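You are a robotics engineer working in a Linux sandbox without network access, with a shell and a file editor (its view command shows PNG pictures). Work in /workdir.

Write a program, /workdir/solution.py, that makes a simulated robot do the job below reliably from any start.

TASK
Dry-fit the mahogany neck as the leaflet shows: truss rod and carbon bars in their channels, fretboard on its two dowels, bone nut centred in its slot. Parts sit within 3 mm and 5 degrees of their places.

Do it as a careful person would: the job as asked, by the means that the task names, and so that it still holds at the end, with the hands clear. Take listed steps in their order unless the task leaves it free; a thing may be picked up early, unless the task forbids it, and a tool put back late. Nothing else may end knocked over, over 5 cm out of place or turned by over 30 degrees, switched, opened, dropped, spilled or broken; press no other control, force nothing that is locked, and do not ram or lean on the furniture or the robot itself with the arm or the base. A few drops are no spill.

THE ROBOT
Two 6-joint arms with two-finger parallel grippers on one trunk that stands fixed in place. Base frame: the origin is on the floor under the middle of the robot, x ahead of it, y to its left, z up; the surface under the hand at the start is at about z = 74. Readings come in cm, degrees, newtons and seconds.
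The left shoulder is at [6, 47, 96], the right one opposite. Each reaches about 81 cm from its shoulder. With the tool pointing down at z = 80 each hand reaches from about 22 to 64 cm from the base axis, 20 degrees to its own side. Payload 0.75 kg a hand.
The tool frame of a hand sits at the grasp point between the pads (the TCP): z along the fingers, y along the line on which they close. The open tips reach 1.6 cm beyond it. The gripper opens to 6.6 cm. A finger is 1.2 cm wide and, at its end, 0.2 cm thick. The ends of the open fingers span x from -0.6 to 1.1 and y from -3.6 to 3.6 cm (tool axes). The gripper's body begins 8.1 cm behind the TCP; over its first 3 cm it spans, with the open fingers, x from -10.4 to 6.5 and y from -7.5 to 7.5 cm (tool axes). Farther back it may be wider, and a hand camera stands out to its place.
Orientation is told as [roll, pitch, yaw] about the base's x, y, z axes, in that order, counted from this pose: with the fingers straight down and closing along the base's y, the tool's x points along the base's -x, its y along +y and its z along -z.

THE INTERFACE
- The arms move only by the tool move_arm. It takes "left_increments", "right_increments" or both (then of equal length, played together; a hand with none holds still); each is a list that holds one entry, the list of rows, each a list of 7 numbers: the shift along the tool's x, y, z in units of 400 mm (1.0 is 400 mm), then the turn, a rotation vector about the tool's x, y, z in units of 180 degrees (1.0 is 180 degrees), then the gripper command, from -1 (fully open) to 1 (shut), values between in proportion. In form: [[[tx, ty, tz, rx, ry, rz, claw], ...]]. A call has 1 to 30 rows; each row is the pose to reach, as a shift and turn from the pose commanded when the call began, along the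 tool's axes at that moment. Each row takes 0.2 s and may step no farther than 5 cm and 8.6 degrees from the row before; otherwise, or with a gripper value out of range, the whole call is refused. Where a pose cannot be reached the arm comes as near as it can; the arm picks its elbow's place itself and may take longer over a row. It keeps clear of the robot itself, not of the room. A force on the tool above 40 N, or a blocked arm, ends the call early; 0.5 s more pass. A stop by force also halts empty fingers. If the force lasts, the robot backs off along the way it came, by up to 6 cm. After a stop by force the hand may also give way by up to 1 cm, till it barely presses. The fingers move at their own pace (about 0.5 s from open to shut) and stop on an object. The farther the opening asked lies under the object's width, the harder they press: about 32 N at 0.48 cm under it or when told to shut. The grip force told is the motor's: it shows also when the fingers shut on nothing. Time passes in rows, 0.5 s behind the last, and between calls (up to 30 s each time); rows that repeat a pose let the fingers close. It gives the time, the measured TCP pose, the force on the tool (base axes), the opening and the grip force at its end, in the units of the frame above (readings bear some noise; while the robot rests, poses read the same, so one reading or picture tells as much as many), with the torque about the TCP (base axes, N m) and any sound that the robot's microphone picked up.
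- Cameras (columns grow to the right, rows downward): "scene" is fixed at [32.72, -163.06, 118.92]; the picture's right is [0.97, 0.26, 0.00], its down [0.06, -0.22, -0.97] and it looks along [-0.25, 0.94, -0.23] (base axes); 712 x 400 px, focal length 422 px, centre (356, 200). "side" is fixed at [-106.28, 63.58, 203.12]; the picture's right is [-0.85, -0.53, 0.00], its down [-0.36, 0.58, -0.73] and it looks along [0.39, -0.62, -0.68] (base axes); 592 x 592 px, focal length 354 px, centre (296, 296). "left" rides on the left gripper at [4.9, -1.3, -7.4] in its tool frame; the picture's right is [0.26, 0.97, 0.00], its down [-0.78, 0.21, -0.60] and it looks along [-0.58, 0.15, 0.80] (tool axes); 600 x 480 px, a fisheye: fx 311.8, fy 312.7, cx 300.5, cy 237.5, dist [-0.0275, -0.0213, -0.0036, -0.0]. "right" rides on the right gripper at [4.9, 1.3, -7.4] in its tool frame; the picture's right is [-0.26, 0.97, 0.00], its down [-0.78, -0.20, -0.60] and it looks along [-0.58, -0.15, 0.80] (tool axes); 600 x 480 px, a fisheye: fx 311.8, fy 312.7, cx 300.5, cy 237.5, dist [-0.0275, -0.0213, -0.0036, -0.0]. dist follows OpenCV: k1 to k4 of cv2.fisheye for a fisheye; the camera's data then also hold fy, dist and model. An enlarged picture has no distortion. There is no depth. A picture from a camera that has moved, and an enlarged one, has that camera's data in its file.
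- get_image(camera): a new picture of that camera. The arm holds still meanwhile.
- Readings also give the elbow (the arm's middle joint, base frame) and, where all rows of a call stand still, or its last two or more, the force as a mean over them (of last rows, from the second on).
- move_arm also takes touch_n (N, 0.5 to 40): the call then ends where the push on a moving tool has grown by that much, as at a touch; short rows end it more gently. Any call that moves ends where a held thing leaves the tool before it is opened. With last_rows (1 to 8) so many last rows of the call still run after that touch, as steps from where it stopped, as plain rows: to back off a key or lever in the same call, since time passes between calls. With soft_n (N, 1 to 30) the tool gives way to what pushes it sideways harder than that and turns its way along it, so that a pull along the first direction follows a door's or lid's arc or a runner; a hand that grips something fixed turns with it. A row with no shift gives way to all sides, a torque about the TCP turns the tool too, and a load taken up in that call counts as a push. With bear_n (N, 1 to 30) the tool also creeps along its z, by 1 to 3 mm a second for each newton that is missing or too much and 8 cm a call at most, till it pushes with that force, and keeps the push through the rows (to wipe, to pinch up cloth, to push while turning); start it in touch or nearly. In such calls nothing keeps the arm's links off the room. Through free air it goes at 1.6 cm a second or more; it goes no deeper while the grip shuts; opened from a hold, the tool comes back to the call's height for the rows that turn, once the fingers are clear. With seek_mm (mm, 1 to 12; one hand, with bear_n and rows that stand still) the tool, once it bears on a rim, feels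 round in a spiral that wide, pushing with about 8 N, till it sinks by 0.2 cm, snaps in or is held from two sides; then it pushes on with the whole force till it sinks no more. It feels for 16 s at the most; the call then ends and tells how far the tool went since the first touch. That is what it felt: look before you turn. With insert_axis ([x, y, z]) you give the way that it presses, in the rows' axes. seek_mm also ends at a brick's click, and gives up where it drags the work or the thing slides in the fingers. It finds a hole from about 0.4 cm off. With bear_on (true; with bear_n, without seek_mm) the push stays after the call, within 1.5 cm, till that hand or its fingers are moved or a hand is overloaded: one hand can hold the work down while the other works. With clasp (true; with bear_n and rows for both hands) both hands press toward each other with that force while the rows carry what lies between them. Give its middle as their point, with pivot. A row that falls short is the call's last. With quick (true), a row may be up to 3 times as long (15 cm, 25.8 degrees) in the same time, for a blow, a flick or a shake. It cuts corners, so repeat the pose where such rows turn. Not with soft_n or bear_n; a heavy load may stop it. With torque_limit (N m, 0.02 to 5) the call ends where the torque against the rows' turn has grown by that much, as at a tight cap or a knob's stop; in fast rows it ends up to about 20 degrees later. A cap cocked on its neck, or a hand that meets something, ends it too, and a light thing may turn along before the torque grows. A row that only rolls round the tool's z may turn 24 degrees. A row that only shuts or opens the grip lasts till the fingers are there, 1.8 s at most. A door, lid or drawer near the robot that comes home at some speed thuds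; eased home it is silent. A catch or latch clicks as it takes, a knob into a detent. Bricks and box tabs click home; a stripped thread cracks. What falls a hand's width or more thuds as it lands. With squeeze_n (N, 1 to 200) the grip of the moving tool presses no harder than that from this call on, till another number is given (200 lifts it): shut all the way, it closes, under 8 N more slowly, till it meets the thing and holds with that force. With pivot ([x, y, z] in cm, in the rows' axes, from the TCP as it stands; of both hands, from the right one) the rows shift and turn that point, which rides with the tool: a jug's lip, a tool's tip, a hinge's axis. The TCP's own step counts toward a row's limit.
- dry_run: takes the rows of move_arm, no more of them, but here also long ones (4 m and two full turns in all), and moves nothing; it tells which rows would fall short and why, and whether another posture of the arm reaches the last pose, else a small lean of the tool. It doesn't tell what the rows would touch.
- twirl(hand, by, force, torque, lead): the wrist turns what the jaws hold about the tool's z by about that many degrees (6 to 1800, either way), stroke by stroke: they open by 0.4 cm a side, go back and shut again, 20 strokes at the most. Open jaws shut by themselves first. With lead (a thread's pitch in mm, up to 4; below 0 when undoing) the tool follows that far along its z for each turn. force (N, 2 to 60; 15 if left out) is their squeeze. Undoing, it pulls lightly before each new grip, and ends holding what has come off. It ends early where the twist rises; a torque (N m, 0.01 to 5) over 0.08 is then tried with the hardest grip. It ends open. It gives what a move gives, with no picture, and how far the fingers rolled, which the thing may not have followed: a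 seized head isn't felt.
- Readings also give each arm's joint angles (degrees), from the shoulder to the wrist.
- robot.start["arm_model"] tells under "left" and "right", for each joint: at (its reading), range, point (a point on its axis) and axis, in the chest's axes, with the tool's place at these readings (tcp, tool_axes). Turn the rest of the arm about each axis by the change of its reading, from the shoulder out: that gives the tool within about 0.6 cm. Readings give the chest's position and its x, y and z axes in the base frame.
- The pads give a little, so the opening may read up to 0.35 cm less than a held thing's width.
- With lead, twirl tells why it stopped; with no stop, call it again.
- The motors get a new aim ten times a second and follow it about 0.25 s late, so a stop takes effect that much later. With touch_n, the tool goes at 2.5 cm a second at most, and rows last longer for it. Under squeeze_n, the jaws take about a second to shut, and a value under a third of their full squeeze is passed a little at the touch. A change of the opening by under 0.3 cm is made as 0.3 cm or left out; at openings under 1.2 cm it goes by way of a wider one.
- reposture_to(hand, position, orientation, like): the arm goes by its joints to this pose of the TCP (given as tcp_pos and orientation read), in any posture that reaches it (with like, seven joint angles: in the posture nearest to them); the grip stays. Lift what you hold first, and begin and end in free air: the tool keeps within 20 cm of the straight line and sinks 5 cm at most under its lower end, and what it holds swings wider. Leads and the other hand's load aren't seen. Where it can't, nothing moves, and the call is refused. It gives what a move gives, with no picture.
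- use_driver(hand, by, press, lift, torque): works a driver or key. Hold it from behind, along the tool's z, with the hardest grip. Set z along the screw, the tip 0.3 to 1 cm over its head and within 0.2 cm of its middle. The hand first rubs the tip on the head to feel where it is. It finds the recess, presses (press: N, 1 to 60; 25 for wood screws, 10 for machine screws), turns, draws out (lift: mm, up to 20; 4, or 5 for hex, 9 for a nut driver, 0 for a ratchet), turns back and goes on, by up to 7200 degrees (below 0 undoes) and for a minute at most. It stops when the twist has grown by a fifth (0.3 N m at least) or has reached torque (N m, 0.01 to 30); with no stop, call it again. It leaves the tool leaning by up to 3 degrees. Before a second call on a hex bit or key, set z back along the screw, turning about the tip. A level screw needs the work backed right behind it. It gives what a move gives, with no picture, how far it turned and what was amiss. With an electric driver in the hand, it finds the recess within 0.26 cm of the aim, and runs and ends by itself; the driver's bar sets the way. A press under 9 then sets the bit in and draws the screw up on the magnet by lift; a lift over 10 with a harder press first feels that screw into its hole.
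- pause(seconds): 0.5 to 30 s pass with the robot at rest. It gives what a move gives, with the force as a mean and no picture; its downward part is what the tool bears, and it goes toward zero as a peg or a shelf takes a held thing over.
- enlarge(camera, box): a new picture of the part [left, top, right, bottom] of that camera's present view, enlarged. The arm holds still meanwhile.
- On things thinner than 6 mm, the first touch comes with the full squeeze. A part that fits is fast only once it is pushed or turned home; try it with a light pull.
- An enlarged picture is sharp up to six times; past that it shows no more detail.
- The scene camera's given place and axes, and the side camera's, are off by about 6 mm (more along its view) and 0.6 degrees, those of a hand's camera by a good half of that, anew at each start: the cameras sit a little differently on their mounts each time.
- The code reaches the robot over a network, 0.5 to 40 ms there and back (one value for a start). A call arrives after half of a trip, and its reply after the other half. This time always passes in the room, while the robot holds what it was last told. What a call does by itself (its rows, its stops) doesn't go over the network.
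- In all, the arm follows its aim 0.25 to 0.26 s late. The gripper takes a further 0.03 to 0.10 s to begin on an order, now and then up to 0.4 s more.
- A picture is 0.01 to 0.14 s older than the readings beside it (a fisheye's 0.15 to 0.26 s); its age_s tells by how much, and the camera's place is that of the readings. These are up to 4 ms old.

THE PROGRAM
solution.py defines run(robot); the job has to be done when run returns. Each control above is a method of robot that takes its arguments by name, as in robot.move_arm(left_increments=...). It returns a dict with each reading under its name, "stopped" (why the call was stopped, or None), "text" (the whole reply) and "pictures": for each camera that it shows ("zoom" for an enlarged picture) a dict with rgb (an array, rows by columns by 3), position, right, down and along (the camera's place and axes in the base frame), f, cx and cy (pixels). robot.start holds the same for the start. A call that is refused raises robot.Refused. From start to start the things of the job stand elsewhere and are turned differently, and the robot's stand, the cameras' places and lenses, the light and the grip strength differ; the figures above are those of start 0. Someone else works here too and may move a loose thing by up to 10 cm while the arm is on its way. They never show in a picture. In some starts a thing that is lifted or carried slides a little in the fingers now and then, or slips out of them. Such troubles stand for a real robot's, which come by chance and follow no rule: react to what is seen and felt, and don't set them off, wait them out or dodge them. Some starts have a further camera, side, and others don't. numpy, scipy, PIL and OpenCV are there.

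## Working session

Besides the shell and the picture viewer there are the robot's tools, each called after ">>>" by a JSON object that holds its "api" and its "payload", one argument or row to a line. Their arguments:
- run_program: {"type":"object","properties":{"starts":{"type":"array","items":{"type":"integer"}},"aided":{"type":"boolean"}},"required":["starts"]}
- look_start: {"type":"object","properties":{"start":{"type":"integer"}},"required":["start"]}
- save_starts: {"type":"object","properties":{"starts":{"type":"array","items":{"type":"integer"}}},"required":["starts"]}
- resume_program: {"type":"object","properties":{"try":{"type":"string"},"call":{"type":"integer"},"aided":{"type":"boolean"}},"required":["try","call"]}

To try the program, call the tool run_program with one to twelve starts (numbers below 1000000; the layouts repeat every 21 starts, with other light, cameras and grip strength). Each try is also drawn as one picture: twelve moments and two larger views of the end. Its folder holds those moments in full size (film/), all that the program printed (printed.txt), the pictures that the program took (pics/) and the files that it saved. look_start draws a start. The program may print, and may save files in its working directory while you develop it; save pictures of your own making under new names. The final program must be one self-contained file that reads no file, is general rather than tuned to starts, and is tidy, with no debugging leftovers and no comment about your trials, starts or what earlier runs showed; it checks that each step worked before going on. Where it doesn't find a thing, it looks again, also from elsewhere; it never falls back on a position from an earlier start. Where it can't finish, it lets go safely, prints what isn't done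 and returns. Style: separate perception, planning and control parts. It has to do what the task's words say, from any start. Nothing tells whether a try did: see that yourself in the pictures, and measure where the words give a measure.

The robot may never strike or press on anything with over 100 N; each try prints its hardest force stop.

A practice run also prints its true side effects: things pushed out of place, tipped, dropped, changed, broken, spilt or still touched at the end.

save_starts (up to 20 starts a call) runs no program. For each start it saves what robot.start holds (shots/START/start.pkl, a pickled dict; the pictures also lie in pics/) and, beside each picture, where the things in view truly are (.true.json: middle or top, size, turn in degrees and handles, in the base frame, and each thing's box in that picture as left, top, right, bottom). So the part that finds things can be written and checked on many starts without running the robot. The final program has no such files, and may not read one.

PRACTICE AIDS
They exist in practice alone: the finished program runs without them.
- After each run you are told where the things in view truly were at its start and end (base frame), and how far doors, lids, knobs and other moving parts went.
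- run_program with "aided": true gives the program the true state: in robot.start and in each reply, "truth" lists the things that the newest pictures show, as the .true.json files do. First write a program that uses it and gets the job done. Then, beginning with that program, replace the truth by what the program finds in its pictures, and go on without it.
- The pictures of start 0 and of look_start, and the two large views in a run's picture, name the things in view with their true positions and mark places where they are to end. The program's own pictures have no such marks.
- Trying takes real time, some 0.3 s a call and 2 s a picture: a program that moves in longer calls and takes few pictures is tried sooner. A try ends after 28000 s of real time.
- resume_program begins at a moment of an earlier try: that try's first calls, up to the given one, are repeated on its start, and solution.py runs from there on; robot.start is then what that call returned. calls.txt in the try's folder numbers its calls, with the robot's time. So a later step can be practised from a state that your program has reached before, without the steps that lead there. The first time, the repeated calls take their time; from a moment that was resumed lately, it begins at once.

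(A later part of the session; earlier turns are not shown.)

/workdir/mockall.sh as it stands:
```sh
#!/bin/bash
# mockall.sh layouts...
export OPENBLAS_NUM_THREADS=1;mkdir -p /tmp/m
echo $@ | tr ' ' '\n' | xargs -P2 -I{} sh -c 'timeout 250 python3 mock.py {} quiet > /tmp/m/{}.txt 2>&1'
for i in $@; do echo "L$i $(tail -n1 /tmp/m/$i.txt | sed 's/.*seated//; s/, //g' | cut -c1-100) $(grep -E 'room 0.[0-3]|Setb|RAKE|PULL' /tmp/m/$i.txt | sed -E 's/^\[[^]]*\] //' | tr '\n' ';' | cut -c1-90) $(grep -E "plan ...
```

```bash
cd /workdir; bash mockall.sh $(seq 0 20); for i in 0 1 2 4 5 6 7 8; do grep 'plan fretboard' /tmp/m/$i.txt | tail -1 | cut -c1-150 | sed 's/.*plan//'; done
```

```text
L0  [1111111] room 0.3; left cost 1.8 [.06 .5 -.86] y [1 0 .07];
L1  [1111111] RAKE 3.2 left;room 0.3; left cost 2.3 [-.14 .17 -.98] y [.99 0 -.14];
L2  [1111111] RAKE 1.3 right;room 0.15; right cost 3.3 [-.05 .71 -.71] y [1 0 -.07];
L3  [1111111] room 0.27; right cost 1.2 [0 .34 -.94] y [1 0 0];
L4  [1111111] PULL 6.9 right;RAKE 1.0 right;room 0.3; left cost 1.7 [.06 .5 -.86] y [1 0 .07];
L5  [1111111] RAKE 2.8 right;room 0.15; right cost 3.6 [-.05 .62 -.79] y [1 0 -.07];
L6  [1111111] RAKE 1.6 right;room 0.27; left cost 1.0 [0 .5 -.87] y [1 0 0];left cost .6 [0 0 -1] y [1 0 0];
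L7  [1111111] PULL 3.4 right;RAKE 2.2 right;room 0.3; left cost 7.9 [-.18 -.77 -.62] y [.96 0 -.28];
L8  [1111111] RAKE 3.1 right;room 0.3; left cost 2.1 [.06 .5 -.86] y [1 0 .07];
L9  [1111111] RAKE 2.9 right;room 0.27; right cost .3 [0 0 -1] y [1 0 0];right cost 1.9 [0 -.62 -.79] y [1 0 0];
L10  [1111111] room 0.3; left cost 1.8 [.07 .34 -.94] y [1 0 .07];
L11  [1111111] room 0.24; right cost .8 [0 .17 -.98] y [1 0 0];
L12  [1111111] room 0.27; right cost .4 [0 .17 -.98] y [1 0 0];right cost 1.2 [0 .34 -.94] y [1 0 0];
L13  [1111111] room 0.27; left cost 1.7 [0 .5 -.87] y [1 0 0];
L14  [1111111] room 0.27; right cost 1.1 [0 .5 -.87] y [1 0 0];right cost 1.2 [0 .34 -.94] y [1 0 0];
L15  [1111111] RAKE 3.2 right;room 0.27; right cost .8 [0 -.17 -.98] y [1 0 0];right cost 1.0 [0 .34 -.94] y [1 0 0];
L16  [1111111] RAKE 3.0 right;RAKE 2.0 left;room 0.3; right cost 3.0 [.05 .62 -.79] y [1 0 .07];
L17  [1111111] RAKE 2.0 right;room 0.15; right cost 3.2 [-.05 .71 -.71] y [1 0 -.07];
L18  [1111111] room 0.27; right cost 3.0 [0 .81 -.59] y [1 0 0];
L19  [1111111] RAKE 2.1 right;room 0.27; left cost 1.1 [0 .34 -.94] y [1 0 0];
L20  [1111111] room 0.3; left cost 2.4 [.06 .5 -.86] y [1 0 .07];
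 fretboard right cost 1.4 tip [-0.01 0.47 -0.16] z [0.05 0.34 -0.94] y [1 0 0.05] q [16 65 39 20 69 98] [19 41 84 25 48 93] to (0.00 
 fretboard right cost 1.6 tip [0 -0.56 0.05] z [0 0.5 -0.87] y [1 0 0] q [43 40 94 43 30 102] [34 58 53 31 55 109] to (0.00 -8.54 3.4
 fretboard right cost 0.7 tip [0 0.35 -0.14] z [0 0.17 -0.98] y [1 0 0] q [30 35 98 13 44 104] [20 53 58 10 66 106] to (0.00 -8.54 3.
 fretboard right cost 1.0 tip [0 0.47 -0.03] z [0 0.34 -0.94] y [1 0 0] q [27 32 105 30 36 96] [22 55 56 21 63 103] to (0.00 -8.54 3.
 fretboard right cost 0.7 tip [0 0.35 -0.14] z [0 0.17 -0.98] y [1 0 0] q [31 33 101 13 41 115] [20 53 58 10 66 106] to (0.00 -8.54 3
 fretboard right cost 1.6 tip [0 -0.56 0.05] z [0 0.5 -0.87] y [1 0 0] q [46 39 96 44 30 101] [34 58 53 31 55 109] to (0.00 -8.54 3.4
 fretboard right cost 2.6 tip [0 -0.56 0.05] z [0 0.5 -0.87] y [1 0 0] q [10 50 69 33 46 109] [11 63 44 31 70 91] to (0.00 -8.54 3.40
 fretboard right cost 2.0 tip [-0.01 -0.56 -0.08] z [0.05 0.5 -0.86] y [1 0 0.05] q [19 66 40 29 59 106] [14 41 88 40 48 76] to (0.00
```

```bash
cd /workdir; cat src/00_head.py; sed -n 1,184p src/10_geometry.py; cat src/40_calibration.py; sed -n 72,90p src/70_workshop.py
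```

```text
"""Dry-fits a guitar neck: truss rod, two carbon bars, two dowels, fretboard and nut.

The parts of this file, in order: geometry, models, perception, calibration, planning, control, job.
Lengths are in cm and angles in radians. Poses are 4 x 4 matrices. Unless said otherwise they are in
the neck frame: origin on the bench under the middle of the neck, y from heel to head, z up.
"""
import itertools
from contextlib import suppress
from dataclasses import dataclass, replace, field
from functools import cached_property

import cv2
import numpy as np
from scipy.linalg import block_diag
from scipy.ndimage import gaussian_filter1d, map_coordinates, maximum_filter, maximum_filter1d, uniform_filter1d
from scipy.spatial import ConvexHull
from scipy.spatial.transform import Rotation
from scipy.stats import siegelslopes


class Trouble(Exception):
    """A step that did not work out."""


class OutOfReach(Trouble):
    """A step that no hand can take."""
# ======================================================================================================
# Geometry
# ======================================================================================================
X, Y, Z = np.eye(3)
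DEG = np.pi / 180
UPRIGHT, HALF_TURN, UPSIDE_DOWN = np.eye(3), np.diag([-1.0, -1, 1]), np.diag([-1.0, 1, -1])


def norm(vectors):
    return np.linalg.norm(vectors, axis=-1)


def unit(vectors):
    return vectors / np.maximum(norm(vectors), 1e-12)[..., None]


def dot(a, b):
    return np.sum(a * b, axis=-1)


def turn(angle, axis):
    """Rotation matrices for one angle or an array of them."""
    vectors = np.asarray(angle, float)[..., None] * axis
    return Rotation.from_rotvec(vectors.reshape(-1, 3)).as_matrix().reshape(*vectors.shape, 3)


def rotvec(rotations):
    return Rotation.from_matrix(rotations.reshape(-1, 3, 3)).as_rotvec().reshape(rotations.shape[:-1])


def pose(position=(0, 0, 0), rotation=np.eye(3)):
    position = np.asarray(position, float)
    result = np.zeros(np.broadcast_shapes(position.shape[:-1], rotation.shape[:-2]) + (4, 4))
    result[..., :3, :3], result[..., :3, 3], result[..., 3, 3] = rotation, position, 1
    return result


def frame(position, *axes):
    """A pose from three rounded axes."""
    return pose(position, Rotation.from_matrix(np.transpose(axes)).as_matrix())


def origin(poses):
    return poses[..., :3, 3]


def inverse(poses):
    back = np.swapaxes(poses[..., :3, :3], -1, -2)
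    return pose(-dot(back, origin(poses)[..., None, :]), back)


def carry(poses, points):
    """Maps points (n x 3) through one pose or through each of many."""
    return np.asarray(points, float) @ np.swapaxes(poses[..., :3, :3], -1, -2) + origin(poses)[..., None, :]


def point(poses, local):
    return carry(poses, [local])[..., 0, :]


def shifted(poses, shift):
    return pose(shift) @ poses


def twisted(poses, twist, pivot):
    """Shifts by twist[:3] and turns by the rotation vector twist[3:] about the pivot."""
    twist = np.asarray(twist, float)
    rotation = turn(1.0, twist[..., 3:])
    return pose(pivot - dot(rotation, np.asarray(pivot)[..., None, :]) + twist[..., :3], rotation) @ poses


def twist_between(start, end, pivot):
    motion = end @ inverse(start)
    moved = dot(motion[..., :3, :3], np.asarray(pivot)[..., None, :]) + origin(motion)
    return np.concatenate([moved - pivot, rotvec(motion[..., :3, :3])], axis=-1)


def between(start, end, step, angle, pivot=None):
    """Even steps from one pose (left out) to another, with the pivot on a straight line."""
    pivot = origin(start) if pivot is None else pivot
    twist = twist_between(start, end, pivot)
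    way = norm(twist[:3]) + norm(twist[3:]) * norm(origin(start) - pivot)
    count = int(np.ceil(max(way / step, norm(twist[3:]) / angle, 1)))
    return twisted(start, np.outer(np.arange(1, count + 1) / count, twist), pivot)


def levelled(place):
    """The part of a pose's rotation that is about the vertical."""
    return turn(np.arctan2(-place[0, 1], place[1, 1]), Z)


def point_slopes(levers):
    """How points at these levers from the pivot move with a small twist: three rows for each."""
    return np.vstack([np.hstack([np.eye(3), np.cross(lever, np.eye(3))]) for lever in levers])


def repivoted(covariance, shift):
    """The covariance of a twist, when its pivot is shifted."""
    change = np.vstack([point_slopes([shift]), np.eye(6)[3:]])
    return change @ covariance @ change.T


def spread(shift, angle):
    """The six standard deviations of a twist; either half may be one number or three."""
    return np.concatenate([np.broadcast_to(shift, 3), np.broadcast_to(angle, 3) * DEG])


class Solid:
    """A convex body."""

    def __init__(self, corners):
        self.corners = np.array(corners, float)
        planes = ConvexHull(self.corners).equations
        self.planes = planes[np.unique(planes.round(4) + 0.0, axis=0, return_index=True)[1]]

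    def at(self, place):
        moved = object.__new__(Solid)
        moved.corners, moved.planes = carry(place, self.corners), self.planes @ inverse(place)
        return moved

    def grown(self, margin):
        larger = object.__new__(Solid)
        larger.corners, larger.planes = self.corners, self.planes - (0, 0, 0, margin)
        return larger

    def heights(self, points):
        return points @ self.planes[:, :3].T + self.planes[:, 3]

    def distance(self, points):
        """A lower bound of each point's distance; negative inside."""
        return self.heights(points).max(axis=-1)

    def hides(self, eye, points, grow):
        """Tells for each point whether the sight line to it passes through the body."""
        near, far = self.heights(eye) - grow, self.heights(points) - grow
        cut = near / np.where(near == far, 1e-12, near - far)
        enters = np.where(near > 0, np.where(far < 0, cut, 1), 0).max(axis=-1)
        leaves = np.where((near <= 0) & (far > 0), cut, 1).min(axis=-1)
        return enters < leaves

    def ridges(self):
        """Yields each edge's two ends and the normals of the two faces that meet there."""
        touches = abs(self.heights(self.corners)) < 1e-3
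        for faces in itertools.combinations(range(len(self.planes)), 2):
            ends = self.corners[touches[:, faces].all(axis=1)]
            if len(ends) == 2:
                yield ends[0], ends[1], self.planes[faces, :3]

    def wires(self, step):
        """Points along the edges."""
        return np.vstack([np.linspace(a, b, int(norm(b - a) / step) + 2) for a, b, _ in self.ridges()])


def box(xs, ys, zs):
    return Solid(list(itertools.product(xs, ys, zs)))


def stick(width, ys, height, bevel):
    """A bar along y whose long edges are bevelled."""
    return Solid([(sx * (width / 2 - dx), y, sz * (height / 2 - dz)) for sx in (-1, 1) for sz in (-1, 1) for y in ys
                  for dx, dz in ((bevel, 0), (0, bevel))])


def slab(outline, zs):
    """A body that is symmetric in x, from its half widths along y."""
    return Solid([(side * x, y, z) for x, y in outline for side in (-1, 1) for z in zs])


def cylinder(radius, ends, axis, sides=12):
    rim = turn(np.arange(sides) * 2 * np.pi / sides, axis) @ (X * radius / np.cos(np.pi / sides) ** 0.5)
    return Solid(np.vstack([rim + end * axis for end in ends]))


def underpinned(solid):
    """A body together with the space under it."""
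    return Solid(np.vstack([solid.corners, solid.corners * (1, 1, 0)]))


def clearance(points, solids):
    """The least distance from the points to the solids, as far as it is under 3 cm."""
    points = points.reshape(-1, 3)
    low, high = points.min(axis=0) - 3, points.max(axis=0) + 3
    near = (s for s in solids if np.all(s.corners.max(axis=0) > low) and np.all(s.corners.min(axis=0) < high))
    return min((solid.distance(points).min() for solid in near), default=3.0)
# ======================================================================================================
# Calibration: the arms' kinematics, and how the true pose of a hand follows from its readings
# ======================================================================================================
JOINTS = [0, 1, 3, 4, 5, 6]


class Linkage:
    """The ideal kinematics of an arm with a spherical wrist, in the base frame."""

    def __init__(self, model, chest):
        points, axes = np.array(model["point"])[JOINTS] + chest, np.array(model["axis"])[JOINTS]
        tool = frame(np.array(model["tcp"]) + chest, *model["tool_axes"])
        self.shoulder, self.crank = points[1], 0.0
        self.upper, self.fore, self.hand = norm(np.diff([*points[[1, 2, 4]], origin(tool)], axis=0))
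        q = self.inverse(tool)
        self.signs = np.sign(dot(self.chain(q)[2], axes))
        self.crank = q[1] - self.signs[1] * model["at"][1] * DEG

    def chain(self, q):
        """The tool's pose, and a point on and the direction of each joint's axis."""
        swing = turn(q[..., 0], Z)
        forearm = swing @ turn(q[..., 1] + q[..., 2], Y)
        rolled = forearm @ turn(q[..., 3], Z)
        tool = rolled @ turn(q[..., 4], Y) @ turn(q[..., 5], Z)
        elbow = self.shoulder + self.upper * (swing @ turn(q[..., 1] + self.crank, Y))[..., 2]
        wrist = elbow + self.fore * forearm[..., 2]
        points = np.broadcast_arrays(self.shoulder, self.shoulder, elbow, wrist, wrist, wrist)
        axes = swing[..., 2], swing[..., 1], swing[..., 1], forearm[..., 2], rolled[..., 1], tool[..., 2]
        return pose(wrist + self.hand * tool[..., 2], tool), np.stack(points, axis=-2), np.stack(axes, axis=-2)

    def forward(self, q):
        return self.chain(q)[0]

    def jacobian(self, q):
        tool, points, axes = self.chain(q)
        return np.hstack([np.cross(axes, origin(tool) - points), axes]).T

    def inverse(self, tool):
        """Joint angles with the elbow up and the wrist bent down; a pose too far away gets a straight elbow."""
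        way = origin(tool) - self.hand * tool[..., :3, 2] - self.shoulder
        swing = np.arctan2(way[..., 1], way[..., 0])
        cosine = (dot(way, way) - self.upper ** 2 - self.fore ** 2) / (2 * self.upper * self.fore)
        bend = np.arccos(np.clip(cosine, -1, 1))
        lean = np.arctan2(norm(way[..., :2]), way[..., 2])
        lean = lean - np.arctan2(self.fore * np.sin(bend), self.upper + self.fore * cosine.clip(-1, 1))
        rest = turn(-lean - bend, Y) @ turn(-swing, Z) @ tool[..., :3, :3]
        wrist = (np.arctan2(rest[..., 1, 2], rest[..., 0, 2]), np.arccos(rest[..., 2, 2].clip(-1, 1)),
                 np.arctan2(rest[..., 2, 1], -rest[..., 2, 0]))
        return np.stack([swing, lean - self.crank, bend + self.crank, *wrist], axis=-1)


class Calibration:
    """Maps joint readings to the true tool pose in the neck frame, and learns from every look at the neck.

    The model has a base pose, joint offsets, sag under gravity and a tool offset. What it leaves over is
    interpolated between looks from similar postures. Old looks count less, since the neck may get nudged.
    """
    PRIOR = np.r_[spread((8, 8, 0.7), (0.4, 0.4, 8)), spread(2.5 * DEG, 2.5), np.array([0.4, 0.4, 2, 2]) * DEG / 40,
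                  spread(0.08, 0.15)]
    LOCAL = np.diag(spread(0.05, 0.1) ** 2)
    NOISE = np.diag(spread(0.012, 0.03) ** 2)
    AGEING = np.diag(spread(0.012, 0.02) ** 2)

    def __init__(self, linkage, base):
        self.linkage, self.base = linkage, base
        self.values, self.covariance = np.zeros(len(self.PRIOR)), np.diag(self.PRIOR ** 2)
        self.postures, self.tools, self.errors, self.weights = np.zeros((0, 6)), [], [], np.zeros((0, 6))

    def mounting(self, values=None):
        values = self.values if values is None else values
        return twisted(self.base, values[:6], point(self.base, self.linkage.shoulder))

    def slack(self, q, values):
        tool, points, axes = self.linkage.chain(q)
        arms = np.cross(axes, point(tool, (0, 0, -10))[..., None, :] - points)[..., 2]
        return values[6:12] - arms * np.r_[0, values[12:16], 0]

    def modelled(self, q, values):
        tool = self.linkage.forward(q + self.slack(q, values))
        return self.mounting(values) @ tool @ twisted(np.eye(4), values[16:], np.zeros(3))

    def kinship(self, q):
        apart = (q[..., None, :] - self.postures) / (np.array([20, 20, 25, 35, 35, 60]) * DEG)
        return np.exp(-0.5 * dot(apart, apart))

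    def tool(self, q):
        tool = self.modelled(q, self.values)
        return twisted(tool, self.kinship(q) @ self.weights @ self.LOCAL, origin(tool))

    def joints(self, tool, rounds=4):
        """The readings at which the tool truly has these poses."""
        back = inverse(self.mounting())
        wanted = self.linkage.inverse(back @ tool)
        q = wanted - self.values[6:12]
        for _ in range(rounds):
            q = q + (wanted - self.linkage.inverse(back @ self.tool(q)) + np.pi) % (2 * np.pi) - np.pi
        return q

    def slopes(self, q):
        tool = self.modelled(q, self.values)
        return np.stack([twist_between(tool, self.modelled(q, self.values + step), origin(tool)) / step.sum()
                         for step in np.diag(self.PRIOR * 1e-3)], axis=-1)

    def doubt(self, q):
        """The covariance of the tool's pose, for twists about the TCP."""
        slopes = self.slopes(q)
        return slopes @ self.covariance @ slopes.T + 2 * self.LOCAL

    def learn(self, q, tool, covariance):
        self.postures = np.vstack([self.postures, q])
        self.tools.append(tool)
        self.errors = [error + self.AGEING for error in self.errors] + [covariance + self.NOISE]
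        if len(self.tools) > 50:
            spare = np.triu(self.kinship(self.postures), 1).sum(axis=1).argmax()
            self.postures = np.delete(self.postures, spare, axis=0)
            del self.tools[spare], self.errors[spare]
        trust = np.linalg.inv(np.kron(self.kinship(self.postures), self.LOCAL) + block_diag(*self.errors))
        for last in (False, False, False, True):
            modelled = self.modelled(self.postures, self.values)
            misses = twist_between(modelled, np.array(self.tools), origin(modelled)).ravel()
            if last:
                self.weights = (trust @ misses).reshape(-1, 6)
                return
            slopes = self.slopes(self.postures).reshape(len(misses), -1)
            self.covariance = np.linalg.inv(slopes.T @ trust @ slopes + np.diag(self.PRIOR ** -2))
            self.values = self.values + self.covariance @ (slopes.T @ trust @ misses - self.values / self.PRIOR ** 2)
        self.note("look", hand, views, fit, error)
        correction = pose()
        if fit.quality > 0.55 and fit.count > 120:
            fit = fit_shape(views, BARE_NECK, fit.place, spread(0.15, 0.3), narrowing(0.15), origin(tool))
            correction, doubt = inverse(fit.place), np.linalg.inv(fit.information / 12 + np.linalg.inv(doubt))
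            hand.calibration.learn(wide.q, correction @ tool, np.linalg.inv(fit.information + np.diag(spread(3, 6) ** -2)))
        for view in views:
            view.place, view.doubt, view.screens = correction @ view.place, repivoted(doubt, -origin(tool)), arm
        return views

    def note(self, *what):
        pass

    def calibrate_camera(self, hand):
        """Finds the camera's true place on the hand from the fingertips in its picture."""
        wide = hand.picture()
        tips = [hand.zoom(wide, point(hand.tool, (0.3, y, 1.0)), 1.7) for y in (-3.3, 3.3)]
        for view in tips:
            view.place, view.fingers = pose(), []
```

```bash
cd /workdir && ls && cat build.py && wc -l src/* && cat src/00_head.py
```

```text
__pycache__
att.py
brief.sh
build.py
c.sh
d.sh
det.py
detall.sh
dev.py
devlib.py
exp
hooks.py
log.sh
mock.py
mockall.sh
mont.py
pics
plot.py
refit.py
runs
shots
show.py
slips.py
solution.py
src
src_bak_025
src_bak_031
src_bak_034
src_bak_035
src_bak_036
src_bak_037
src_bak_038
src_bak_039
src_bak_042
src_bak_043
src_bak_043b
src_bak_044
src_bak_045
src_bak_047
start0
sub.py
v
import sys,glob
# build.py            -> final solution.py
# build.py dev [exp]  -> with dev hooks (and an experiment's run())
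s='\n\n'.join(open(f).read().rstrip('\n')+'\n' for f in sorted(glob.glob('/workdir/src/*.py')))
if len(sys.argv)>1:
    s+='\n\n'+open('/workdir/devlib.py').read()+'\n'+open('/workdir/hooks.py').read()
    for f in sys.argv[2:]:s+='\n'+open(f).read()
open('/workdir/solution.py','w').write(s)
    26 src/00_head.py
   184 src/10_geometry.py
   270 src/20_models.py
   212 src/25_parts.py
   401 src/30_perception.py
   126 src/40_calibration.py
   418 src/50_planning.py
   185 src/60_control.py
   351 src/70_workshop.py
   559 src/80_job.py
  2732 total
"""Dry-fits a guitar neck: truss rod, two carbon bars, two dowels, fretboard and nut.

The parts of this file, in order: geometry, models, perception, calibration, planning, control, job.
Lengths are in cm and angles in radians. Poses are 4 x 4 matrices. Unless said otherwise they are in
the neck frame: origin on the bench under the middle of the neck, y from heel to head, z up.
"""
import itertools
from contextlib import suppress
from dataclasses import dataclass, replace, field
from functools import cached_property

import cv2
import numpy as np
from scipy.linalg import block_diag
from scipy.ndimage import gaussian_filter1d, map_coordinates, maximum_filter, maximum_filter1d, uniform_filter1d
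from scipy.spatial import ConvexHull
from scipy.spatial.transform import Rotation
from scipy.stats import siegelslopes


class Trouble(Exception):
    """A step that did not work out."""


class OutOfReach(Trouble):
    """A step that no hand can take."""
```

```bash
cd /workdir && grep -n "note(" src/*.py | wc -l && grep -n "note\b" src/*.py | head -150
```

```text
23
src/60_control.py:61:                self.note("halt", self, reply)
src/60_control.py:134:            self.note("sank", force, point(self.tool, local) - spot)
src/60_control.py:149:            self.note("land", attempt, misses * slack)
src/60_control.py:161:    def note(self, *what):
src/70_workshop.py:48:        self.note("noway", hand, goals)
src/70_workshop.py:72:        self.note("look", hand, views, fit, error)
src/70_workshop.py:82:    def note(self, *what):
src/70_workshop.py:97:                self.note("mount", twist_between(hand.told_mount, hand.mount, origin(hand.mount)), shift, fit.support)
src/70_workshop.py:117:        self.note("first", hand, [wide], fit)
src/70_workshop.py:227:                self.note("found", part)
src/70_workshop.py:262:            self.note("candidate", kind, merit, fit)
src/70_workshop.py:288:        self.note("inspect", hand, views, fit, kind)
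src/70_workshop.py:303:        self.note("side", views, place)
src/70_workshop.py:346:        self.note("measure", worker, views, fit, part)
src/80_job.py:36:        self.note("gripped", hand, part)
src/80_job.py:77:        self.note("offsets", part, offsets)
src/80_job.py:145:        self.note("inside", round(inside, 2))
src/80_job.py:185:            self.note("room", round(room, 2))
src/80_job.py:284:        self.note("plan", part, transfer)
src/80_job.py:333:        self.note("plan", lying, righting)
src/80_job.py:458:                    self.note("plan", part, transfer)
src/80_job.py:479:        self.note("state")
src/80_job.py:499:        self.note("plan", part, transfer)
```

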